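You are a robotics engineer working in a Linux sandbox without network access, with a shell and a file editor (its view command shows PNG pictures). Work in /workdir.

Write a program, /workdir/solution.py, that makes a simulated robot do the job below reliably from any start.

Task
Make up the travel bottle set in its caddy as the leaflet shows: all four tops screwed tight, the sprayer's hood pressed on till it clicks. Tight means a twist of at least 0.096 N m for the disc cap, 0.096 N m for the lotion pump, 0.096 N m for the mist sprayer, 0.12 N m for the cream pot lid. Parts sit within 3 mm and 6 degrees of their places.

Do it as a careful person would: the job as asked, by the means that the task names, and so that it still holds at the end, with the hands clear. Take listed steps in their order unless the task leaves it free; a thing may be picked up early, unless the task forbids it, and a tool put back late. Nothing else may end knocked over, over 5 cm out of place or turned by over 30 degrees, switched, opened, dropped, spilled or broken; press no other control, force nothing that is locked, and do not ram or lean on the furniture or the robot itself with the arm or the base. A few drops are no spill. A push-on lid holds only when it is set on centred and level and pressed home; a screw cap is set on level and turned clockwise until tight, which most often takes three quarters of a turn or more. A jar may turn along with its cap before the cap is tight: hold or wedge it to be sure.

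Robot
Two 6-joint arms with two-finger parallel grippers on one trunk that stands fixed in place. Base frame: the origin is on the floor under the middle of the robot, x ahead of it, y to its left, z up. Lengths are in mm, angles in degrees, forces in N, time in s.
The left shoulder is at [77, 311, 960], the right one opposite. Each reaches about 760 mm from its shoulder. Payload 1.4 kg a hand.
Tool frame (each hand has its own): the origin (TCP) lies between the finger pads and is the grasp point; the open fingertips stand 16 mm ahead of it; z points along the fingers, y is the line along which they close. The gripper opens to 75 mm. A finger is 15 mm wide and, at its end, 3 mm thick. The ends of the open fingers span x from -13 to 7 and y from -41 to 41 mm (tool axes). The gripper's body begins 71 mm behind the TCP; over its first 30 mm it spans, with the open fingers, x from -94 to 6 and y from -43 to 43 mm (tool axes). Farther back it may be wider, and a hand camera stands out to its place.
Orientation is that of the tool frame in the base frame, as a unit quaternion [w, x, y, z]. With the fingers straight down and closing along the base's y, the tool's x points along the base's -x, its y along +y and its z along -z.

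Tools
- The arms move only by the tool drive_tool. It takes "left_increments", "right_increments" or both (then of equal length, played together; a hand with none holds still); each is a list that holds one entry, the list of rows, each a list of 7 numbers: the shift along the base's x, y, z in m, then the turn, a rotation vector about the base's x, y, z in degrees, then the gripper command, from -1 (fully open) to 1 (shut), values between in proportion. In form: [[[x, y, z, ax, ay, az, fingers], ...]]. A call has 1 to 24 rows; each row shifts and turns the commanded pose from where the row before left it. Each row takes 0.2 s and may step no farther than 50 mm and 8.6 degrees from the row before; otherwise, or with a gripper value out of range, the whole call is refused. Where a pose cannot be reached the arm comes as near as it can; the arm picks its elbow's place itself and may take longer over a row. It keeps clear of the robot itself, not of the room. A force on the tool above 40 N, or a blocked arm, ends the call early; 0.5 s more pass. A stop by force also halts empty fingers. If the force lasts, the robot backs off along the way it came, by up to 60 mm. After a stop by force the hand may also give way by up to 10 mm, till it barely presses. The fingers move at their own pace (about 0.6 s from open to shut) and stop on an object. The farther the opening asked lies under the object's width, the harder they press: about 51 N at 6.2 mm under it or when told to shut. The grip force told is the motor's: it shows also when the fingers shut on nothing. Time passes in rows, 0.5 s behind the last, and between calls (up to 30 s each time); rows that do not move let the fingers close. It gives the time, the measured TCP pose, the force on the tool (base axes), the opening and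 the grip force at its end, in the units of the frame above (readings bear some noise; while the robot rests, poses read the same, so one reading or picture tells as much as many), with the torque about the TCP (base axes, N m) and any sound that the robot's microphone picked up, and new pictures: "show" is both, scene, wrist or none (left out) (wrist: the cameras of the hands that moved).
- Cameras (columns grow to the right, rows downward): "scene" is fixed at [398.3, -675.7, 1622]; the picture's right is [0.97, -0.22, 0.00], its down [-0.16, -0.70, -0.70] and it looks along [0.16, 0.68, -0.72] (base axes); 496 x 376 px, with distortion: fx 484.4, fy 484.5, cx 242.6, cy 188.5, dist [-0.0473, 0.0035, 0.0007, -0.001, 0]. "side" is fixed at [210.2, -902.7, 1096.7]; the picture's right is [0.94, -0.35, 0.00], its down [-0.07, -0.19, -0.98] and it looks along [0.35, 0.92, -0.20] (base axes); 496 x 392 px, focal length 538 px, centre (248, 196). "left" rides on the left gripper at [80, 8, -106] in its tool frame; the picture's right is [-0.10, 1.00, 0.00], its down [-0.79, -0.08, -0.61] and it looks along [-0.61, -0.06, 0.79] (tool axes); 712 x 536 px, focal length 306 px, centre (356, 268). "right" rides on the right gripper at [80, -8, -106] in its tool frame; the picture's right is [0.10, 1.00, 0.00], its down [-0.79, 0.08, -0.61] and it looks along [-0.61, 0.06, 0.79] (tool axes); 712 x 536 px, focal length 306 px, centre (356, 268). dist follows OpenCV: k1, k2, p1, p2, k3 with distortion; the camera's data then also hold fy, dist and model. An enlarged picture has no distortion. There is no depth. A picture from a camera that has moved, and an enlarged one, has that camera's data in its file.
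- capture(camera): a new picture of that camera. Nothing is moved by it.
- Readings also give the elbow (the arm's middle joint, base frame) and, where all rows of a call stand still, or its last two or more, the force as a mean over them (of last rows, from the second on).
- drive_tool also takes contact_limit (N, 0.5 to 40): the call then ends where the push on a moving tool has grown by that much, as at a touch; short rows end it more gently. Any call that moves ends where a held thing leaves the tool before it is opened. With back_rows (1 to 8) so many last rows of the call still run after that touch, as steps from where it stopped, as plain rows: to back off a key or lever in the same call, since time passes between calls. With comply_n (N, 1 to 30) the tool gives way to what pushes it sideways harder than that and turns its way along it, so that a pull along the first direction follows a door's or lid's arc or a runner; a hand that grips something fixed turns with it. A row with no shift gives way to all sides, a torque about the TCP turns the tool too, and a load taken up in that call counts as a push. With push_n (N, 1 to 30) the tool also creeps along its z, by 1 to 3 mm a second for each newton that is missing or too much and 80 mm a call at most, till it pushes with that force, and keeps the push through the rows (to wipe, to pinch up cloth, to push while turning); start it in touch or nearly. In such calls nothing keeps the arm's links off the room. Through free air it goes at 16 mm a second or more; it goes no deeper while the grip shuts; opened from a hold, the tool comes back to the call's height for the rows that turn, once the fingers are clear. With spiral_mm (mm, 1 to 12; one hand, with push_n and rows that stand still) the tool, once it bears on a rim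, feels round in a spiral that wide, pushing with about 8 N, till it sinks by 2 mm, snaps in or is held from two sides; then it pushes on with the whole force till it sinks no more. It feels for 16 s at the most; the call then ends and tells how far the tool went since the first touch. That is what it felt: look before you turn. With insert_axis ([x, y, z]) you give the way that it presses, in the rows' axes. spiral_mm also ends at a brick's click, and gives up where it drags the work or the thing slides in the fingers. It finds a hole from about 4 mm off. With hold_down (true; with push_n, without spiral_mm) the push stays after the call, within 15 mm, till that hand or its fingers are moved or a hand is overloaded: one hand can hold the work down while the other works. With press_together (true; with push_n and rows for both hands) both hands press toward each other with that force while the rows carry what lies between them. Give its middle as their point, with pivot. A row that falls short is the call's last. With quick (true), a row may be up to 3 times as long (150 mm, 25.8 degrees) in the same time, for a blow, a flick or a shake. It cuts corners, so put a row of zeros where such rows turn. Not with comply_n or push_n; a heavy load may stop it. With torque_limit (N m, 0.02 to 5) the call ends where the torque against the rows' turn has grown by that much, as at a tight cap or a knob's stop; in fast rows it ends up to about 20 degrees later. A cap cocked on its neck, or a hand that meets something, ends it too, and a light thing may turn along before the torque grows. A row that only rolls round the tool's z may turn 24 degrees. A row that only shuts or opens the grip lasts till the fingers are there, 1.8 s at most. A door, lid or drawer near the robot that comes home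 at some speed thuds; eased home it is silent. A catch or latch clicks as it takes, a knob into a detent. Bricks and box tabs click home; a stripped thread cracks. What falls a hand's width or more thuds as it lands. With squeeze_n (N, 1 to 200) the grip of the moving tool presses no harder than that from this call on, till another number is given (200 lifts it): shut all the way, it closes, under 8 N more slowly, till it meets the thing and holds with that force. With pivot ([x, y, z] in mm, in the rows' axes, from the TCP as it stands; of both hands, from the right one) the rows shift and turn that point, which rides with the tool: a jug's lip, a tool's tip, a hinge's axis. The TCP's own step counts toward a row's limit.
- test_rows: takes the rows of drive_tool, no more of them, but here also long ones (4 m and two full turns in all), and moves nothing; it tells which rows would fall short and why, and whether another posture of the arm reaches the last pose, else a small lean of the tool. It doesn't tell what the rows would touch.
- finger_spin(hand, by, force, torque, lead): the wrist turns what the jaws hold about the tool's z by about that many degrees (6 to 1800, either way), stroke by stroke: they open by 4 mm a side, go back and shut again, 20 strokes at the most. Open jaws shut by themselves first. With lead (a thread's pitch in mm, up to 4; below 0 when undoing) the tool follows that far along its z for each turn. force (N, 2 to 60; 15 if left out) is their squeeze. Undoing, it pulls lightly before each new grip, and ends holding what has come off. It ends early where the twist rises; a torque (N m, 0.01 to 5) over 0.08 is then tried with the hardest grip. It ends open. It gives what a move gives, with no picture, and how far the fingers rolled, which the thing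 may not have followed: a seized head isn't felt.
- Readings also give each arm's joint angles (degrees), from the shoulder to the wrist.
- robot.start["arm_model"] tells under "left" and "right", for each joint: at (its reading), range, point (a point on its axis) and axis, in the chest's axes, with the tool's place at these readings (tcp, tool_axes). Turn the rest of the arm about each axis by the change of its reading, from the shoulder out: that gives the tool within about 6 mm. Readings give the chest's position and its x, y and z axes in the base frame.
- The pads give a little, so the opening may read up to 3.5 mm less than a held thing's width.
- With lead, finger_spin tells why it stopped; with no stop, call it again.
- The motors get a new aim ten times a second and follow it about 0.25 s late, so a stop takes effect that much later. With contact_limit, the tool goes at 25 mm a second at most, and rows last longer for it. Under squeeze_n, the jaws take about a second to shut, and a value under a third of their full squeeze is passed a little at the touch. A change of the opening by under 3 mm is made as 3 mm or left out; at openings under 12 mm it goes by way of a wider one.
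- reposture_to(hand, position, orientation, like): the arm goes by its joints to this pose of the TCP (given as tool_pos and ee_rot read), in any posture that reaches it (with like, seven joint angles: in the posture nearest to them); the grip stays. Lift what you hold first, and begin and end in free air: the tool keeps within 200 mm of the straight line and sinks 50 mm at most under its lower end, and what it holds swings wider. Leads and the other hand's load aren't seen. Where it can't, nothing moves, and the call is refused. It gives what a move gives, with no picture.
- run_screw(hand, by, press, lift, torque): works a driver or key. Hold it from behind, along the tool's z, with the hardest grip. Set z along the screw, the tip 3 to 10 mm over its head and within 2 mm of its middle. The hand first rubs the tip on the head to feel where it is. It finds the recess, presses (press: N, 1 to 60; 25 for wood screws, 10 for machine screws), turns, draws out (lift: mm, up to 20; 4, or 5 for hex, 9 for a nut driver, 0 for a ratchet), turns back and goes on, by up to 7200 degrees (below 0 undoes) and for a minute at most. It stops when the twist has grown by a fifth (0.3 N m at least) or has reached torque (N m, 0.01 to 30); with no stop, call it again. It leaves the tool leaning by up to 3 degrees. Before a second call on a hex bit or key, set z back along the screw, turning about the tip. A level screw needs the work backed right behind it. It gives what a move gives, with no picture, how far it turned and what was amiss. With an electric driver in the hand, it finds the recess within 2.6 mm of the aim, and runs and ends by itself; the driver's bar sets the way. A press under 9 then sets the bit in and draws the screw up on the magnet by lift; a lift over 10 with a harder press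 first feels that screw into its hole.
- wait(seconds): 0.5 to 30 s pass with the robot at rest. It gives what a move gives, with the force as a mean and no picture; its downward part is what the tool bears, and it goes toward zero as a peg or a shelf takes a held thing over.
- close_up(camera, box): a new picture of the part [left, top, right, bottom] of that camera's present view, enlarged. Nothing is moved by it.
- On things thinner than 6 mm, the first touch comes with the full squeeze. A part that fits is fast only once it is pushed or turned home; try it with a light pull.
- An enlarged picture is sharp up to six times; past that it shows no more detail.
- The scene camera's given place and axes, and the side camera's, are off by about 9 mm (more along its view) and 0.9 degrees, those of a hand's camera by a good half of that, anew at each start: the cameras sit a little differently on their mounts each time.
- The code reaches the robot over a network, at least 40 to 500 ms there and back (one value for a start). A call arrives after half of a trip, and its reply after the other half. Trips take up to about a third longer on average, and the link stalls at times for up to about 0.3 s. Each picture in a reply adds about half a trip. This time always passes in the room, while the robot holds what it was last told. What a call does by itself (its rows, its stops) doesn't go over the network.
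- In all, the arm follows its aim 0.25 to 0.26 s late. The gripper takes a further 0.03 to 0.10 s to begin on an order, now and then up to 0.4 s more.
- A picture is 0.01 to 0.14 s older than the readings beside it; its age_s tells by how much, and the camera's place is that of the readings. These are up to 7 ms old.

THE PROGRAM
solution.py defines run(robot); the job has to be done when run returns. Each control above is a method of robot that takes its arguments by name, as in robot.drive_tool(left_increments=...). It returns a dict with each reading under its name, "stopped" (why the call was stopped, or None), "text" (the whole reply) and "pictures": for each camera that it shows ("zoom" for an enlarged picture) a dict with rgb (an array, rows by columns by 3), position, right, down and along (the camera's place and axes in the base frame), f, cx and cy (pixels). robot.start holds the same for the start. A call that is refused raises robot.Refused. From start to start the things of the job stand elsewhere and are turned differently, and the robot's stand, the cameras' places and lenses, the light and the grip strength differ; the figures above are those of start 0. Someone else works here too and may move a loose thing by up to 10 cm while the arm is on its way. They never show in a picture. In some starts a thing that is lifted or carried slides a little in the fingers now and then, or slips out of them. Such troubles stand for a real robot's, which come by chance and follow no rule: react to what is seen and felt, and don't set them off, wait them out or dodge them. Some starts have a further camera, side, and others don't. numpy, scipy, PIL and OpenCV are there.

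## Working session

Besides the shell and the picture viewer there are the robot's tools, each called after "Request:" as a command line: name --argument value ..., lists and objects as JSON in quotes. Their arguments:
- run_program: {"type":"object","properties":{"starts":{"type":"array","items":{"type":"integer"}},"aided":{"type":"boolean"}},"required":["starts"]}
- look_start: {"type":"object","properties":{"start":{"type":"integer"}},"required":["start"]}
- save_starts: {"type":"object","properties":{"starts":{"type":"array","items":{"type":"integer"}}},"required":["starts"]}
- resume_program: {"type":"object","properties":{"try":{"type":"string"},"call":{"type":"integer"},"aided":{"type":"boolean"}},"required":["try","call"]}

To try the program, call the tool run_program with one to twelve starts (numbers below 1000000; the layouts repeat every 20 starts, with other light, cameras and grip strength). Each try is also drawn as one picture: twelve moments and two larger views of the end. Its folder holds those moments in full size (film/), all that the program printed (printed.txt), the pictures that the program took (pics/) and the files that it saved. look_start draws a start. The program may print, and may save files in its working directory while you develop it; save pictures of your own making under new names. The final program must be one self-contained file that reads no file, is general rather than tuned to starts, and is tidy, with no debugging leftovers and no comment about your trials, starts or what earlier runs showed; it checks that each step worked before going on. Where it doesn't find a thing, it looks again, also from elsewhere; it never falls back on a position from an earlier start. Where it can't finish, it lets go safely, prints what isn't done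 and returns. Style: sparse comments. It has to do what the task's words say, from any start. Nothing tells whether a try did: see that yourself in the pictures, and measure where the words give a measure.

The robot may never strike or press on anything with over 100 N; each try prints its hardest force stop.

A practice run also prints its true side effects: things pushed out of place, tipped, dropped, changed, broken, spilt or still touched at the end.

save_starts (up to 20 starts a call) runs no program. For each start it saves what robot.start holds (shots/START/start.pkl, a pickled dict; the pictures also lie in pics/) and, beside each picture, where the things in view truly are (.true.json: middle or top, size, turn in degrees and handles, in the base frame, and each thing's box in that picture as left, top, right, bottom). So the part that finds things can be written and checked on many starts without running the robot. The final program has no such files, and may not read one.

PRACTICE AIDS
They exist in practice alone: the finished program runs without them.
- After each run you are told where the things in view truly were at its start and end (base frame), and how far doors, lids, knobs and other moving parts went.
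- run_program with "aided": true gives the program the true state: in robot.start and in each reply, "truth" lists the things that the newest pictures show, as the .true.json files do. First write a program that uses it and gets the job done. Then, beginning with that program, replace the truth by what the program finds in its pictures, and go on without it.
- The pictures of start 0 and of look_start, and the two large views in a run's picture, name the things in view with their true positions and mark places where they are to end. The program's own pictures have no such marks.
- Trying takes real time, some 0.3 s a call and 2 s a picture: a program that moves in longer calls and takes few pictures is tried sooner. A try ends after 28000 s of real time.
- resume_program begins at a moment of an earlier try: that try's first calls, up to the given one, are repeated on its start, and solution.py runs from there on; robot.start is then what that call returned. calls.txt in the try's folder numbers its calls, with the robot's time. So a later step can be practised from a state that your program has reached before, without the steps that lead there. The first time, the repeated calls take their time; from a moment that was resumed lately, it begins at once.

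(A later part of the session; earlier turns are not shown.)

```bash
cd /workdir; cat src/a_*.py src/b_*.py
```

```text
"""Makes up the travel bottle set: bottles and pot into the caddy, then the tops and the hood.

The hand cameras are fitted to the edges of the board and of the things on it. That places the
things, shows how a held thing sits in the fingers, and teaches each arm where it truly is.
Lengths are in mm and angles in degrees; poses are 4 x 4 matrices in the base frame.
"""
from functools import cache
from itertools import product, takewhile
from operator import itemgetter
from typing import NamedTuple

import cv2
import numpy as np
from scipy.linalg import block_diag
from scipy.spatial import ConvexHull
from scipy.spatial.transform import Rotation

UP = np.array([0.0, 0.0, 1.0])
first = itemgetter(0)


class Trouble(Exception):
    """A step that has not worked."""


# ---------------------------------------------------------------- poses

def rot(vector):
    return Rotation.from_rotvec(np.array(vector, float), degrees=True).as_matrix()


def rotvec(R):
    return Rotation.from_matrix(R).as_rotvec(degrees=True)


def pose(place=(0, 0, 0), R=None):
    T = np.eye(4)
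    T[:3, 3] = place
    if R is not None:
        T[:3, :3] = R
    return T


def upright(place, yaw=0.0):
    return pose(place, rot(UP * yaw))


def inv(T):
    return pose(-T[:3, :3].T @ T[:3, 3], T[:3, :3].T)


def apply(T, points):
    return np.asarray(points, float) @ T[:3, :3].T + T[:3, 3]


def nudged(T, d):
    """T shifted by d[:3] and turned about its own origin by d[3:]."""
    return pose(T[:3, 3] + d[:3], rot(d[3:]) @ T[:3, :3])


def gap(A, B):
    """The nudge that takes B to A."""
    return np.r_[A[:3, 3] - B[:3, 3], rotvec(A[:3, :3] @ B[:3, :3].T)]


def shifted(T, shift):
    return pose(T[:3, 3] + shift, T[:3, :3])


def turn_about(point, vector):
    R = rot(vector)
    return pose(point - R @ point, R)


def between(A, B, step=20.0, turn=5.0):
    """Even steps from A to B, without A."""
    d = gap(B, A)
    n = int(np.ceil(max(norm(d[:3]) / step, norm(d[3:]) / turn, 0.5)))
    return [nudged(A, d * (k + 1) / n) for k in range(n)]


def yaw_of(T):
    return np.degrees(np.arctan2(T[1, 0] - T[0, 1], T[0, 0] + T[1, 1]))


def lean_of(T):
    return np.degrees(np.arccos(np.clip(T[2, 2], -1, 1)))


def heading_of(T):
    """Where a hand points, by the line along which it closes."""
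    return np.degrees(np.arctan2(-T[0, 1], T[1, 1]))


def wrap(angle, period=360.0):
    return (angle + period / 2) % period - period / 2


def unit(v):
    return v / np.maximum(np.linalg.norm(v, axis=-1, keepdims=True), 1e-9)


def norm(v):
    return float(np.linalg.norm(v))


def grid(*axes):
    return np.stack(np.meshgrid(*axes, indexing='ij'), -1).reshape(-1, len(axes)).astype(float)


# ---------------------------------------------------------------- shapes

class Solid:
    """A convex lump with the name of its colour."""

    def __init__(self, corners, colour):
        self.corners = np.array(corners, float)
        hull = ConvexHull(self.corners)
        self.planes = hull.equations[np.unique(hull.equations.round(3), axis=0, return_index=True)[1]]
        self.faces, self.normals = self.corners[hull.simplices], hull.equations[:, :3]
        self.middle = self.corners.mean(0)
        self.radius = np.linalg.norm(self.corners - self.middle, axis=1).max()
        self.colour = colour

    def distance(self, points):
        return (points @ self.planes[:, :3].T + self.planes[:, 3]).max(-1)

    def skin(self, spacing):
        """Points spread over the surface, and their normals."""
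        a, b, c = self.faces.transpose(1, 0, 2)
        areas = np.cumsum(np.linalg.norm(np.cross(b - a, c - a), axis=1) / 2)
        k = np.arange(max(6, int(areas[-1] / spacing ** 2))) + 0.5
        face = np.searchsorted(areas, k / len(k) * areas[-1])
        s, t = np.sqrt(k * 0.7548777 % 1)[:, None], (k * 0.5698403 % 1)[:, None]
        return a[face] * (1 - s) + b[face] * s * (1 - t) + c[face] * s * t, self.normals[face]


class Shape:
    """Solids, and points on the edges that a camera can see of them.

    An edge point is: place, tangent, radius of its rounding (signed, for the side), the
    direction in which it faces, the least cosine with that direction, and a weight.
    """

    def __init__(self, step=2.5):
        self.step, self.solids, self.edges = step, [], np.zeros((0, 12))

    def points(self, P, T, radius=0.0, facing=(0, 0, 0), cosine=-1.0, weight=1.0):
        rows = np.zeros((len(P), 12))
        rows[:, :3], rows[:, 3:6], rows[:, 6] = P, unit(np.asarray(T, float)), radius
        rows[:, 7:10], rows[:, 10], rows[:, 11] = facing, cosine, weight
        self.edges = np.vstack([self.edges, rows])

    def line(self, a, b, step=None, **options):
        a, b = np.array(a, float), np.array(b, float)
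        n = max(2, int(norm(b - a) / (step or self.step)))
        self.points(a + np.outer((np.arange(n) + 0.5) / n, b - a), b - a, **options)

    def loop(self, corners, **options):
        for a, b in zip(corners, np.roll(corners, -1, axis=0)):
            self.line(a, b, **options)

    def circle(self, r, z):
        a = np.linspace(0, 2 * np.pi, max(16, int(4 * np.pi * r / self.step)), endpoint=False)
        out = np.c_[np.cos(a), np.sin(a), 0 * a]
        return r * out + z * UP, np.cross(UP, out), out

    def ring(self, r, z, **options):
        self.points(*self.circle(r, z)[:2], **options)

    def drum(self, r, z0, z1, colour, rounding=0.0, outline=True):
        """An upright cylinder; its upper rim may be rounded."""
        a = np.linspace(0, 2 * np.pi, 16, endpoint=False)
        levels = (r, z0), (r, z1 - rounding), (r - rounding, z1)
        self.solids.append(Solid([(q * np.cos(t), q * np.sin(t), z) for t in a for q, z in levels], colour))
        for side in (1, -1) if outline else ():
            self.line((0, 0, z0 + 0.5), (0, 0, z1 - max(rounding, 0.5)), step=self.step / 2, radius=side * r)
            if rounding:
                P, tangents, out = self.circle(r - rounding, z1 - rounding)
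                self.points(P, tangents, side * rounding, unit(out + UP), 0.7)

    def crease(self, r, z):
        """The near edge of a flat top."""
        P, tangents, out = self.circle(r, z)
        self.points(P, tangents, 0, unit(out + 0.3 * UP), 0.3, 0.5)

    def block(self, low, high, colour, rounding=0.0, outline=True):
        low, high = np.array(low, float), np.array(high, float)
        middle, half, axes = (low + high) / 2, (high - low) / 2 - rounding, np.eye(3)
        signs = grid((-1, 1), (-1, 1), (-1, 1))
        self.solids.append(Solid([middle + s * (half + rounding * e) for s in signs for e in axes], colour))
        for k in range(3) if outline else ():
            for i, j in grid((-1, 1), (-1, 1)):
                out = i * axes[k - 1] + j * axes[k - 2]
                a, b = middle + (out - axes[k]) * half, middle + (out + axes[k]) * half
                if rounding:
                    for side in (rounding, -rounding):
                        self.line(a, b, radius=side, facing=unit(out), cosine=0.7)
                else:
                    self.line(a, b)

    def label(self, middle, facing, half_width, half_height, colour):
        middle, facing = np.array(middle, float), np.array(facing, float)
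        side = np.cross(UP, facing) * half_width
        corners = np.array([middle + i * side + j * half_height * UP for i, j in ((-1, -1), (1, -1), (1, 1), (-1, 1))])
        self.loop(corners, facing=facing, cosine=0.25)
        self.solids.append(Solid(np.vstack([corners, corners - 0.1 * facing]), colour))

    def finish(self, spacing):
        """Spreads coloured spots over the outside."""
        skins = [s.skin(spacing) for s in self.solids]
        P, N = (np.vstack([skin[k] for skin in skins]) for k in (0, 1))
        colours = np.repeat([list(COLOURS).index(s.colour) for s in self.solids], [len(skin[0]) for skin in skins])
        outside = np.all([s.distance(P + 0.05 * N) > 0 for s in self.solids], axis=0)
        outside &= np.all([s.distance(P + 0.15 * N) > 0 for s in self.solids], axis=0)
        self.spots, self.normals, self.colours = P[outside], N[outside], colours[outside]
        self.corners = np.vstack([s.corners for s in self.solids])
        self.middle = (self.corners.min(0) + self.corners.max(0)) / 2
        return self

    def lowered(self, T, ground=0.0):
        return shifted(T, (ground - apply(T, self.corners)[:, 2].min()) * UP)

    def tipped(self, turn):
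        """The pose over a point of the ground when it is tipped about its middle."""
        return self.lowered(turn_about(self.middle * UP, turn))


def hidden(eye, points, placed_solids, shrink=0.45):
    """Which of the points lie behind one of the solids, given as (pose, solid)."""
    out = np.zeros(len(points), bool)
    rays = points - eye
    length2 = (rays ** 2).sum(1)
    for T, solid in placed_solids:
        to_middle = apply(T, solid.middle) - eye
        t = np.clip(rays @ to_middle / length2, 0, 1)
        miss2 = ((rays * t[:, None] - to_middle) ** 2).sum(1)
        near = np.flatnonzero((miss2 < (solid.radius - min(shrink, 0)) ** 2) & ~out)
        if len(near):
            normals = solid.planes[:, :3] @ T[:3, :3].T
            outside = normals @ (eye - T[:3, 3]) + solid.planes[:, 3] + shrink
            rate = rays[near] @ normals.T
            cross = -outside / np.where(np.abs(rate) < 1e-9, 1e-9, rate)
            enter = np.where(rate < 0, cross, 0).max(1)
            out[near] = np.maximum(enter, 0) < np.where(rate >= 0, cross, 1).min(1).clip(None, 1)
    return out


# ---------------------------------------------------------------- the things; each stands on its origin

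# Against the board: log red/green, log blue/green, log brightness; spread of hue and of brightness.
COLOURS = {
    'grey': (0.0, 0.0, -0.05, 0.035, 0.18), 'table': (0.21, -0.35, 0.3, 0.05, 0.25),
    'wood': (0.32, -0.47, -0.3, 0.06, 0.4), 'green': (-0.42, -0.47, -0.2, 0.07, 0.4),
    'orange': (0.5, -0.76, -0.1, 0.07, 0.4), 'blue': (-0.45, 0.31, -0.15, 0.06, 0.4),
    'pink': (0.42, 0.09, 0.0, 0.06, 0.4), 'sky': (-0.2, 0.14, 0.1, 0.04, 0.35),
    'white': (0.05, -0.1, 0.42, 0.04, 0.3), 'black': (0.0, -0.02, -1.15, 0.06, 0.3),
    'finger': (0.07, -0.13, -0.9, 0.07, 0.3),
}
WHITE = np.array([-0.04, -0.01, 4.5])  # the board's usual tones
BOARD = (150.0, 260.0, 8.0)
BLOCK_HEIGHT = 65.4
CADDY_FLOOR = 6.0
POCKETS = {'green': (96.0, 22.9, 33.8), 'orange': (32.0, 22.9, 33.8), 'blue': (-32.0, 22.9, 33.8),
           'pot': (-98.0, 26.9, 25.8)}
TUBE, TUBED = 60.0, ('pump', 'sprayer')


def square(x, y, half, z):
    return [(x + i * half, y + j * half, z) for i, j in ((-1, -1), (1, -1), (1, 1), (-1, 1))]


def board_shape():
    s = Shape(6.0)
    s.block((-BOARD[0], -BOARD[1], -BOARD[2]), (BOARD[0], BOARD[1], 0), 'grey', 3.85)
    return s.finish(25)


def block_shape():
    s = Shape(3.5)
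    s.block((-19.9, -67.4, 0), (19.9, 67.4, BLOCK_HEIGHT), 'wood')
    return s.finish(10)


def caddy_shape():
    s = Shape(3.0)
    s.block((-40, -135, 0), (40, 135, CADDY_FLOOR), 'wood', 1.5)
    for name, (y, half, top) in POCKETS.items():
        s.loop(square(0, y, half, top))
        s.loop(square(0, y, half - 3.2, top), weight=0.5)
        for low, high in zip(square(0, y, half, CADDY_FLOOR), square(0, y, half, top)):
            s.line(low, high)
        outer, inner = square(0, y, half, CADDY_FLOOR), square(0, y, half - 4, CADDY_FLOOR)
        for k in range(4):
            foot = np.array([outer[k - 1], outer[k], inner[k - 1], inner[k]])
            s.solids.append(Solid(np.vstack([foot, foot + (top - CADDY_FLOOR) * UP]), 'wood'))
        if name != 'pot':
            s.label((-half - 0.12, y, 19.2), (-1, 0, 0), 20, 6, name)
    return s.finish(9)


def flask_shape(colour, half, shoulder, neck, lip, bore, top, label):
    s = Shape()
    s.block((-half, -half, 0), (half, half, shoulder), colour, 4.3)
    s.drum(neck, shoulder + 1, top - 2, colour)
    s.drum(lip, shoulder, top, colour, outline=False)
    s.ring(lip, top, weight=0.5)
    s.ring(bore, top)
    for facing in np.array([(1, 0, 0), (-1, 0, 0), (0, 1, 0), (0, -1, 0)]):
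        s.label(facing * (half + 0.12) + UP * label[0], facing, *label[1:], 'white')
    return s.finish(6)


def bottle_shape(colour):
    return flask_shape(colour, 17.1, 74.5, 8.9, 8.2, 6.4, 88.8, (51.8, 12.6, 9.2))


def pot_shape():
    return flask_shape('pink', 21.05, 39.9, 17.2, 16.5, 15.0, 50.9, (28.7, 15.1, 7.6))


def cup_shape(colour, r, top, rounding):
    s = Shape()
    s.drum(r, 0, top, colour, rounding)
    s.ring(r, 0)
    return s


def lid_shape():
    s = cup_shape('white', 21.15, 16.4, 1.2)
    s.crease(20.1, 16.4)
    return s.finish(5)


def hood_shape():
    s = cup_shape('sky', 13.0, 23.5, 0)
    s.drum(13.0, 23.5, 25.4, 'sky', 1.6, outline=False)
    s.ring(11.5, 25.3, facing=UP, cosine=0.2)  # seen flatly, the glossy top looks like what is behind it
    s.crease(11.5, 25.3)
    return s.finish(3.5)


def disc_shape():
    s = cup_shape('black', 12.8, 15, 0)
    s.drum(12.3, 15, 24, 'black', 2.5)
    s.drum(9.5, 24, 24.4, 'green', outline=False)
    s.crease(9.5, 24.4)
    return s.finish(3.5)


def collar_shape():
    s = cup_shape('white', 13.05, 16.6, 1.4)
    for side in (1.6, -1.6):
        s.line((0, 0, -TUBE + 3), (0, 0, -1), radius=side)
        s.points(*s.circle(0, 1.2 - TUBE)[:2], 0.75 * side, -UP, 0.6, 2)
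    return s


def pump_shape():
    s = collar_shape()
    s.drum(3.9, 16.6, 27.8, 'white')
    s.drum(8.47, 27.8, 36.2, 'orange', 1.4)
    s.ring(8.47, 27.8)
    s.block((-20, -3, 30), (-7, 3, 36), 'orange', 1.2)
    return s.finish(3.0)


def sprayer_shape():
    s = collar_shape()
    s.drum(9.5, 16.6, 24.3, 'white', 2.0)
    s.drum(5.87, 24.3, 36.2, 'blue', 1.2)
    s.ring(5.87, 24.3)
    return s.finish(3.0)


# ---------------------------------------------------------------- the hand, in the tool's frame

@cache
def hand_solids(opening):
    """Fingers and body, as far as the hand's own camera sees them."""
    tip = [(x, y, 15.5) for x in (6.5, -7) for y in (-0.3, 2.2)]
    knee = [(x, y, -11) for x in (6.5, -31) for y in (0, 6.5)]
    root = [(x, y, z) for x, z in ((6.5, -54), (6.5, -63), (-72, -54), (-90, -63)) for y in (2.5, 25)]
    fingers = [Solid((np.array(part) + (0, opening / 2, 0)) * (1, side, 1), 'finger')
               for side in (1, -1) for part in (tip + knee, knee + root)]
    return fingers + [Solid(grid((-94, 7), (-47, 47), (-60, -100)), 'finger')]


@cache
def hand_points(opening, camera):
    """Points all over the hand, for keeping it clear of things."""
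    fingers, body = hand_solids(opening)[:4], hand_solids(opening)[4]
    wrist = Solid(grid((-85, -5), (-40, 40), (-100, -200)), 'finger')
    eye = Solid(camera + grid((-12, 16), (-13, 13), (-16, 12)), 'finger')
    ends = camera + grid((-8, 8), (-10, 10), (-25, -8)), grid((-5,), (-10, 10), (-150, -115))
    stalk = Solid(np.vstack(ends), 'finger')
    spacings = zip(fingers + [body, wrist, eye, stalk], (4, 8, 4, 8, 12, 25, 8, 15))
    return np.vstack([part for solid, spacing in spacings for part in (solid.skin(spacing)[0], solid.corners)])


def finger_shape(opening):
    s = Shape(2.0)
    lines = [((6, 2, 14), (6, 6.15, -9.4), 2), ((6.4, 7.4, -14.5), (6.4, 20.57, -46), 2),
             ((6, 0.3, 15.3), (6, 1.5, 15.3), 0.15), ((-10.05, -0.59, 13), (-49.1, 1.63, -30.75), 4)]
    for side in (1, -1):
        for a, b, step in lines if opening > 30 else lines[:3]:
            s.line(*(np.array([a, b]) + (0, opening * 0.5085, 0)) * (1, side, 1), step=step)
    return s
```

```bash
cd /workdir; cat src/c_*.py
```

```text
# ---------------------------------------------------------------- pictures

class Picture:
    """A pinhole picture. Its camera's pose is kept apart, since that is what gets fitted."""

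    def __init__(self, data):
        self.rgb, self.f, self.centre = data['rgb'], data['f'], np.array([data['cx'], data['cy']])
        if data.get('dist') is not None and np.any(data['dist']):
            K = np.array([[data['f'], 0, data['cx']], [0, data.get('fy', data['f']), data['cy']], [0, 0, 1]])
            square_pixels = K.copy()
            square_pixels[1, 1] = self.f
            self.rgb = cv2.undistort(self.rgb, K, np.array(data['dist'], float), None, square_pixels)
        U, _, V = np.linalg.svd(np.c_[data['right'], data['down'], data['along']])
        self.given = pose(data['position'], U @ V)
        self.size = np.array(self.rgb.shape[1::-1])
        self.smooth = cv2.GaussianBlur(self.rgb.astype('f4'), (0, 0), 0.7)
        logs = np.log(cv2.GaussianBlur(self.smooth, (0, 0), 0.8) + 4)
        self.tones = np.dstack([logs[..., 0] - logs[..., 1], logs[..., 2] - logs[..., 1], logs.mean(2)])
        self.white, self.likeness, self.likeliest = None, None, None

    def project(self, camera, points):
        local = (points - camera[:3, 3]) @ camera[:3, :3]
        depth = np.maximum(local[..., 2:], 1.0)
        return self.centre + self.f * local[..., :2] / depth, local[..., 2]

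    def inside(self, pixels, margin=0):
        return ((pixels > margin) & (pixels < self.size - 1 - margin)).all(-1)

    def index(self, pixels):
        whole = np.clip(pixels, 0, self.size - 1).astype(int)
        return whole[..., 1], whole[..., 0]

    def colours(self):
        """The log likelihood of each colour at each pixel, and that of the likeliest."""
        if self.likeness is None:
            red, blue, bright = cv2.split(self.tones - self.white.astype('f4'))
            self.likeness, self.likeliest = np.empty((len(COLOURS), *red.shape), 'f2'), np.full_like(red, -99)
            for layer, (r, b, level, hue_spread, spread) in zip(self.likeness, COLOURS.values()):
                strength = np.clip((red * r + blue * b) / (r * r + b * b + 1e-6), 0.8, 1.35)
                d2 = ((red - strength * r) ** 2 + (blue - strength * b) ** 2) / hue_spread ** 2
                d2 += ((bright - level) / spread) ** 2
                layer[:] = likeness = -2.5 * np.log1p(d2 / 4) - 0.5 * float(np.log(hue_spread * spread / 0.01))
                self.likeliest = np.maximum(self.likeliest, likeness)
        return self.likeness, self.likeliest

    def edge_strength(self):
        """The picture's structure tensor, with strong and faint edges brought near each other."""
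        gx, gy = (cv2.Sobel(self.smooth, -1, *order, scale=0.125) for order in ((1, 0), (0, 1)))
        tensor = np.dstack([(gx * gx).sum(2), (gx * gy).sum(2), (gy * gy).sum(2)])
        return cv2.GaussianBlur(tensor / (tensor[..., :1] + tensor[..., 2:] + 60), (0, 0), 1.0)

    def nearest_edges(self, camera, points, tangents, reach):
        """For each point: the likeliest edge across it, the direction across, and how far to trust it."""
        pixels = self.project(camera, points)[0]
        along = unit(self.project(camera, points + 0.1 * tangents)[0] - pixels)
        across = np.c_[-along[:, 1], along[:, 0]]
        s = np.arange(-reach - 1.5, reach + 1.51, 0.5)
        profile = 0
        for shift in (-1.5, 0, 1.5):
            q = (pixels[:, None] + s[None, :, None] * across[:, None] + shift * along[:, None] - 0.5).astype('f4')
            profile = profile + cv2.remap(self.smooth, q[..., 0], q[..., 1], cv2.INTER_LINEAR,
                                          borderMode=cv2.BORDER_REPLICATE) / 3
        slope, s = np.linalg.norm(profile[:, 2:] - profile[:, :-2], axis=2), s[1:-1]
        middle = slope[:, 1:-1]
        peaks = (middle > slope[:, :-2]) & (middle >= slope[:, 2:]) & (middle > 3)
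        merit = np.where(peaks, middle / (middle + 15) * np.exp(-(s[1:-1] / reach) ** 2), 0)
        rows, best = np.arange(len(points)), merit.argmax(1) + 1
        a, b, c = (slope[rows, best + k] for k in (-1, 0, 1))
        found = merit.max(1) > 0
        offset = np.where(found, s[best] + 0.25 * (a - c) / np.minimum(a - 2 * b + c, -1e-6), 0)
        return pixels + offset[:, None] * across, across, np.where(found, b / (b + 10), 0)


def outline(eye, shape, T):
    """The shape's edge points as seen from the eye: places, tangents and weights."""
    E, R = shape.edges, T[:3, :3]
    P, tangents, facing, radius = apply(T, E[:, :3]), E[:, 3:6] @ R.T, E[:, 7:10] @ R.T, E[:, 6]
    view = eye - P
    square_on = view - (view * tangents).sum(1)[:, None] * tangents
    k = np.minimum(np.abs(radius) / np.maximum(np.linalg.norm(square_on, axis=1), 1e-6), 1)[:, None]
    out = np.sign(radius)[:, None] * unit(np.cross(tangents, square_on)) * np.sqrt(1 - k ** 2) + unit(square_on) * k
    seen = np.where(radius != 0, (out * facing).sum(1), (unit(view) * facing).sum(1)) >= E[:, 10]
    return (P + np.abs(radius)[:, None] * out)[seen], tangents[seen], E[seen, 11]


def seek(score, spread, rounds=9, tries=400, seed=0):
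    """The nudge with the best score, by a shrinking cloud of random ones, and that score."""
    rng, spread = np.random.default_rng(seed), np.array(spread, float)
    mean, root, best = np.zeros(len(spread)), np.diag(spread), np.zeros(len(spread))
    for _ in range(rounds):
        cloud = np.vstack([best, mean, mean + rng.standard_normal((tries, len(root))) @ root])
        scores = score(cloud)
        elite = cloud[np.argsort(-scores)[:tries // 12]]
        best, mean = elite[0], elite.mean(0)
        root = np.vstack([(elite - mean) * 1.15 / np.sqrt(len(elite)), np.diag(spread) * 0.01])
    return best, scores.max()


def scatter(points, origin, nudges):
    """The points under each of the nudges about the origin."""
    return (points - origin) @ rot(nudges[:, 3:]).transpose(0, 2, 1) + (origin + nudges[:, :3])[:, None]


# ---------------------------------------------------------------- the scene

# How far a thing may shift and turn, in the axes of what it rides on.
FIXED = (0.01,) * 6
STANDING = (2, 2, 0.02, 0.02, 0.02, 3)
SEATED = (0.6, 0.6, 0.1, 0.1, 0.1, 2)
THREADED = (0.2, 0.2, 1, 0.1, 0.1, 5)
PERCHED = (0.4, 0.4, 1.5, 1, 1, 1)
GRIPPED = (0.4, 0.15, 0.4, 0.2, 0.5, 0.2)
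SHIFTED = (1.5, 0.3, 3, 0.3, 0.7, 0.3)
SLIPPED = (1.5, 0.4, 5, 1, 6, 1)


class Thing:
    """A rigid thing. It rides on its parent, a thing or an arm, give or take its slack.

    Its depth is how far it is sunk into its parent. The last picture showed as many of its edge
    points as its support says, and its match is the share of them that lay on an edge.
    """

    def __init__(self, name, shape, period=0):
        self.name, self.shape, self.period = name, shape, period
        self.local, self.parent, self.slack, self.rest = None, None, STANDING, None
        self.match, self.support, self.depth, self.done = 0.0, 0, 0.0, False

    @property
    def T(self):
        return self.parent.T @ self.local if self.parent else self.local

    @property
    def place(self):
        return self.T[:3, 3]

    def put(self, T, parent=None, slack=STANDING, depth=0.0):
        self.parent, self.slack, self.rest, self.depth = parent, slack, None, depth
        self.move(T)

    def seat(self, parent, local, slack):
        """Puts it where it has to be on its parent; each fit begins from there."""
        self.parent, self.slack, self.rest, self.local = parent, slack, local, local

    def lose(self):
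        self.local, self.parent, self.rest, self.done = None, None, None, False

    @property
    def known(self):
        return all(t.local is not None for t in self.line() if isinstance(t, Thing))

    def move(self, T):
        self.local = inv(self.parent.T) @ T if self.parent else T

    def stray(self, point=(0, 0, 0)):
        """The nudge, at a point of the thing, that has taken it from where it has to be."""
        return np.zeros(6) if self.rest is None else gap(self.T @ pose(point), self.parent.T @ self.rest @ pose(point))

    def freedom(self):
        """Its slack, as one nudge in each row. In a hand it shifts ahead, across and up, and turns about the pads."""
        axes = self.parent.T[:3, :3].T if self.parent else np.eye(3)
        rows = np.kron(np.eye(2), axes)
        if isinstance(self.parent, Arm):
            axes = np.array([np.cross(axes[1], self.T[:3, 2]), axes[1], self.T[:3, 2]])
            rows = np.kron(np.eye(2), axes)
            rows[3:, :3] = np.radians(np.cross(axes, self.place - self.parent.T[:3, 3]))
        return np.array(self.slack)[:, None] * rows

    def line(self):
        """This thing and all that it rides on."""
        if isinstance(self.parent, Thing):
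            return [self] + self.parent.line()
        return [self, self.parent] if self.parent else [self]

    def solids(self):
        T = self.T
        return [(T, solid) for solid in self.shape.solids]


class Eye:
    """A camera that stands still."""

    def __init__(self, name, T, shift, turn):
        self.name, self.T, self.spread = name, T, np.diag(np.square([shift] * 3 + [turn] * 3, dtype=float))
        self.white, self.masks = WHITE, []

    @property
    def camera(self):
        return self.T

    def covariance(self):
        return self.spread

    def learn(self, covariance):
        self.spread = covariance + np.diag(np.square([0.3] * 3 + [0.03] * 3))

    def solids(self):
        return self.masks


def rim(out, step=12):
    """Points round the board, so far outside its edge."""
    x, y = BOARD[0] + out, BOARD[1] + out
    along_x, along_y = np.arange(-BOARD[0] + 20, BOARD[0] - 19, step), np.arange(-BOARD[1] + 20, BOARD[1] - 19, step)
    z = (-BOARD[2] if out > 0 else 0,)
    return np.vstack([grid((-x, x), along_y, z), grid(along_x, (-y, y), z)])


def best_near(views, thing, T, reach):
    """The pose near T, within so many times the thing's slack, that suits the views best: (score, pose)."""
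    thing.move(T)
    root, rates = reach * thing.freedom(), [rate for rate in (view.merit(thing) for view in views) if rate]
    if not rates:
        return -9, T
    draw, score = seek(lambda draws: sum(rate(draws @ root) for rate in rates) - 0.01 * (draws ** 2).sum(1), np.ones(6))
    return score, nudged(T, draw @ root)


class View:
    """A picture by an eye (an arm or a still camera) of the things known so far."""

    def __init__(self, eye, picture, things):
        self.eye, self.picture, self.all = eye, picture, things
        self.tensor, self.picture.white = None, eye.white

    def freeze(self):
        """Keeps the view usable after its arm has moved on."""
        eye = Eye(self.eye.name, self.eye.camera, 1, 0.2)
        eye.white, eye.masks = self.eye.white, self.eye.solids() + (self.eye.held.solids() if self.eye.held else [])
        self.eye, self.all = eye, [t for t in self.all if not isinstance(t.parent, Arm)]
        return self

    @property
    def things(self):
        return [t for t in self.all if t.known]

    def edges(self, things, bare_only=False):
        """The edge points of the things that nothing hides, and whose they are."""
        eye = self.eye.camera[:3, 3]
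        parts = [outline(eye, t.shape, t.T) for t in things]
        P, tangents, weights = (np.concatenate([part[k] for part in parts]) for k in range(3))
        owner = np.repeat(np.arange(len(things)), [len(part[0]) for part in parts])
        pixels, depth = self.picture.project(self.eye.camera, P)
        keep = np.flatnonzero(self.picture.inside(pixels, 4) & (depth > 30))
        keep = keep[~hidden(eye, P[keep], self.eye.solids(), -1.2)]
        keep = keep[~hidden(eye, P[keep], [s for t in self.things for s in t.solids()])]
        if bare_only:
            keep = keep[(owner[keep] > 0) | self.bare(P[keep])]
        return P[keep], tangents[keep], weights[keep], owner[keep]

    def bare(self, points):
        """Whether the board shows just inside these points of its edge; things not yet found may hide it."""
        T, bare = self.all[0].T, True
        for margin in (8, 14):
            limit = np.array([BOARD[0] - margin, BOARD[1] - margin, 0])
            inner = np.clip(apply(inv(T), points), -limit, limit)
            tones = self.picture.tones[self.picture.index(self.picture.project(self.eye.camera, apply(T, inner))[0])]
            bare &= np.abs(tones[:, :2] - self.picture.white[:2]).sum(1) < 0.3
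        return bare

    def paint(self, without=()):
        """The colour (-1: unknown) and the depth that each pixel should have."""
        camera, picture = self.eye.camera, self.picture
        colour = np.full(picture.size[::-1], -1, 'i4')
        depth = np.full(picture.size[::-1], 1e4, 'f4')
        board = self.all[0]
        table = Solid(grid((-BOARD[0] - 35, BOARD[0] + 35), (-BOARD[1] - 35, BOARD[1] + 35), (-9, -8)), 'table')
        solids = [s for t in self.things[1:] if not any(w in t.line() for w in without) for s in t.solids()]
        solids += self.eye.solids()
        ranges = [1e4 if s.radius > 100 else norm(apply(T, s.middle) - camera[:3, 3]) for T, s in solids]
        order = [(1e4, (board.T, table)), (1e4, board.solids()[0])] + sorted(zip(ranges, solids), key=lambda r: -r[0])
        for far, (T, solid) in order:
            P = apply(T, solid.corners)
            if (picture.project(camera, P)[1] < 20).any():
                P = np.vstack([(P[:, None] * t + P[None] * (1 - t)).reshape(-1, 3) for t in np.linspace(0, 0.5, 10)])
            pixels, z = picture.project(camera, P)
            if (z >= 20).sum() > 3:
                hull = cv2.convexHull(pixels[z >= 20].astype('i4'))
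                cv2.fillConvexPoly(colour, hull, list(COLOURS).index(solid.colour))
                cv2.fillConvexPoly(depth, hull, 0.0 if solid.colour == 'finger' else far)
        return colour, depth

    def balance(self):
        """Takes the board's grey as the white point, where enough of it shows."""
        tones = self.picture.tones[self.paint()[0] == 0]
        tones = tones[np.abs(tones[:, :2] - self.eye.white[:2]).sum(1) < 0.3]
        if len(tones) > 1500:
            self.eye.white = np.median(tones, 0)
        self.picture.white, self.picture.likeness = self.eye.white, None

    def evidence(self, thing, most=400):
        """A function that rates poses (places, turns) of the thing by how well they explain the colours.

        It gives the sum over the spots in view, and the sum that a perfect match would give.
        """
        camera, picture, shape = self.eye.camera, self.picture, thing.shape
        colour, depth = self.paint([thing])
        likeness, likeliest = picture.colours()
        ground = np.take_along_axis(likeness, np.maximum(colour, 0)[None], 0)[0].astype('f4')
        ground = np.where(colour < 0, np.maximum(likeliest - 1.5, -4), np.maximum(ground, -4.5))
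        ground = np.maximum(ground, likeness[list(COLOURS).index('grey')].astype('f4') - 1)
        every = 1 + len(shape.spots) // most
        spots, normals, colours = shape.spots[::every], shape.normals[::every], shape.colours[::every]
        worth = np.where(colours == list(COLOURS).index('white'), 0.3, 1.0)

        def rate(places, turns):
            sums = []
            for k in range(0, len(places), 200):
                R = turns[k:k + 200].transpose(0, 2, 1)
                P = spots @ R + places[k:k + 200, None]
                pixels, z = picture.project(camera, P)
                rays = camera[:3, 3] - P
                far = np.linalg.norm(rays, axis=2)
                v, u = picture.index(pixels)
                area = np.maximum((normals @ R * rays).sum(2) / far, 0) * worth
                area *= picture.inside(pixels) & (z > 30) & (far < depth[v, u] + 10)
                gain = np.clip((likeness[colours, v, u] - ground[v, u]) / 2.5, -1, 1)
                sums.append(np.c_[(area * gain).sum(1), area.sum(1)])
            return np.vstack(sums).T / (worth.sum() / 4)
        return rate

    def share(self, thing):
        """How much of the thing is in view where it is taken to be, and how well that part matches in colour."""
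        gain, most = self.evidence(thing)(thing.place[None], thing.T[None, :3, :3])[:, 0]
        return most, gain / max(most, 1e-3)

    def edge_merit(self, points, tangents, origin):
        """A function that rates nudges of the points by the edges under them."""
        camera, picture = self.eye.camera, self.picture
        if self.tensor is None:
            self.tensor = picture.edge_strength()
        along = unit(picture.project(camera, points + tangents)[0] - picture.project(camera, points)[0])
        a, b = -along[:, 1], along[:, 0]
        pattern = np.c_[a * a - b * b / 2, 3 * a * b, b * b - a * a / 2]

        def rate(nudges):
            v, u = picture.index(picture.project(camera, scatter(points, origin, nudges))[0])
            return (self.tensor[v, u] * pattern).sum(2).mean(1)
        return rate

    def aim(self, goes=1):
        """Moves the eye, within its doubt, to where colours and edges suit the scene best."""
        eye, picture, board = self.eye, self.picture, self.all[0]
        still = [t for t in self.things if eye not in t.line()]
        P, colours = [apply(board.T, rim(out)) for out in (-20, -5, 5, 20)], [0, 0, 1, 1]
        colours = [np.full(len(points), colour) for points, colour in zip(P, colours)]
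        P += [apply(t.T, t.shape.spots[::3]) for t in still[1:]]
        P, colours = np.vstack(P), np.concatenate(colours + [t.shape.colours[::3] for t in still[1:]])
        shown = ~hidden(eye.camera[:3, 3], P, [s for t in self.things[1:] for s in t.solids()])
        P, colours = P[shown], colours[shown]
        suits = np.subtract(*picture.colours())
        for layer in suits:
            layer[:] = np.clip(layer / 2.5, -1, 0) + 0.5
        suits[1] -= 2 * np.clip(suits[0] - suits[1], 0, 1)  # things may hide the board, but no grey lies beside it
        suits[:, self.paint()[1] == 0] = 0
        points, tangents, _, _ = self.edges(still)
        every = 1 + len(points) // 400
        edges = self.edge_merit(points[::every], tangents[::every], eye.T[:3, 3]) if len(points) > 20 else None
        root = np.linalg.cholesky(eye.covariance()).T

        def score(draws):
            pixels, z = picture.project(eye.camera, scatter(P, eye.T[:3, 3], -draws @ root))
            colour = (suits[(colours, *picture.index(pixels))] * (picture.inside(pixels) & (z > 30))).mean(1)
            return 2 * colour + (edges(-draws @ root) if edges else 0) - 0.003 * (draws ** 2).sum(1)
        d = -max((seek(score, [1.3] * 6, 14, 700, seed) for seed in range(goes)), key=lambda found: found[1])[0] @ root
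        eye.T = inv(shifted(turn_about(eye.T[:3, 3], d[3:]), d[:3])) @ eye.T

    def merit(self, thing):
        """A function that rates nudges of the thing by colours and edges, or None where it is out of sight."""
        T, (P, tangents, _, _) = thing.T, self.edges([t for t in self.things if thing in t.line()])
        if len(P) < 12:
            return None
        every = 1 + len(P) // 300
        colours, edges = self.evidence(thing), self.edge_merit(P[::every], tangents[::every], T[:3, 3])
        return lambda nudges: colours(T[:3, 3] + nudges[:, :3], rot(nudges[:, 3:]) @ T[:3, :3])[0] + edges(nudges)

    def snap(self, thing, reach=2.0):
        """Moves the thing to where it suits best. A square one that stands free may be turned any way."""
        yaws = (0, 22, 45, -22) if thing.period == 90 and thing.parent is None else (0,)
        starts = [turn_about(thing.place, yaw * UP) @ thing.T for yaw in yaws]
        thing.move(max((best_near([self], thing, T, reach) for T in starts), key=first)[1])

    def fit(self, expected, loose, reaches=(5, 3.5, 2.5, 2, 1.5)):
        """Fits the eye, expected at the given pose, and all things to the edges; gives the eye's covariance.

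        Things that were left alone keep closer to their last places than the loose ones.
        """
        things, eye, picture = self.things, self.eye, self.picture
        nodes = [eye] + things
        rides = np.array([[node in t.line() for node in nodes] for t in things], float)
        rides[:, 0] -= 1
        roots = [t.freedom() * (1 if t in loose or t.rest is not None else 0.25) for t in things]
        prior = block_diag(*map(np.linalg.inv, [eye.covariance()] + [root.T @ root for root in roots]))
        total = np.concatenate([gap(eye.T, expected)] + [t.stray() for t in things])
        for thing in things:
            thing.support, thing.match = 0, 0.0
        for reach in reaches:
            P, tangents, weights, owner = self.edges(things, bare_only=len(things) < len(self.all))
            if not len(P):
                return eye.covariance()
            camera, origins = eye.camera, np.array([node.T[:3, 3] for node in nodes])
            pixels, depth = picture.project(camera, P)
            target, across, trust = picture.nearest_edges(camera, P, tangents, reach)
            depthwise = -(across * (pixels - picture.centre)).sum(1) / picture.f
            slope = (np.c_[across, depthwise] * (picture.f / depth)[:, None]) @ camera[:3, :3].T
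            lever = np.radians(np.cross(P[:, None] - origins, slope[:, None]))
            J = (np.concatenate([slope[:, None] + 0 * lever, lever], 2) * rides[owner][:, :, None]).reshape(len(P), -1)
            miss, step = ((pixels - target) * across).sum(1), np.zeros(len(prior))
            trust *= weights / (0.6 + (0.25 * picture.f / depth) ** 2) * (1.5 / reach) ** 2
            for _ in range(4):
                w = trust / (1 + ((miss + J @ step) * 3.5 / reach) ** 2)
                H = prior + J.T @ (J * w[:, None])
                step = -np.linalg.solve(H, J.T @ (w * miss) + prior @ total)
            total += step
            poses = [nudged(t.T, step[6 * k + 6:6 * k + 12]) for k, t in enumerate(things)]
            for thing, local in zip(things, [inv(t.parent.T) @ T if t.parent else T for t, T in zip(things, poses)]):
                thing.local = local
            eye.T = nudged(eye.T, step[:6])
        close = (np.abs(miss + J @ step) < 0.65 * reach) & (trust > 0)
        for k, thing in enumerate(things):
            thing.support = int((owner == k).sum())
            thing.match = close[owner == k].sum() / max(thing.support, 1)
        return np.linalg.inv(H)[:6, :6]

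    def match(self):
        """How well the last fit suited all that the eye does not carry."""
        still = [t for t in self.things if self.eye not in t.line()]
        return (sum(t.match * t.support for t in still) + 14) / (sum(t.support for t in still) + 20)

    def state(self):
        return self.eye.T, [(t.local, t.match, t.support) for t in self.all]

    def restore(self, state):
        self.eye.T = state[0]
        for thing, was in zip(self.all, state[1]):
            thing.local, thing.match, thing.support = was
```

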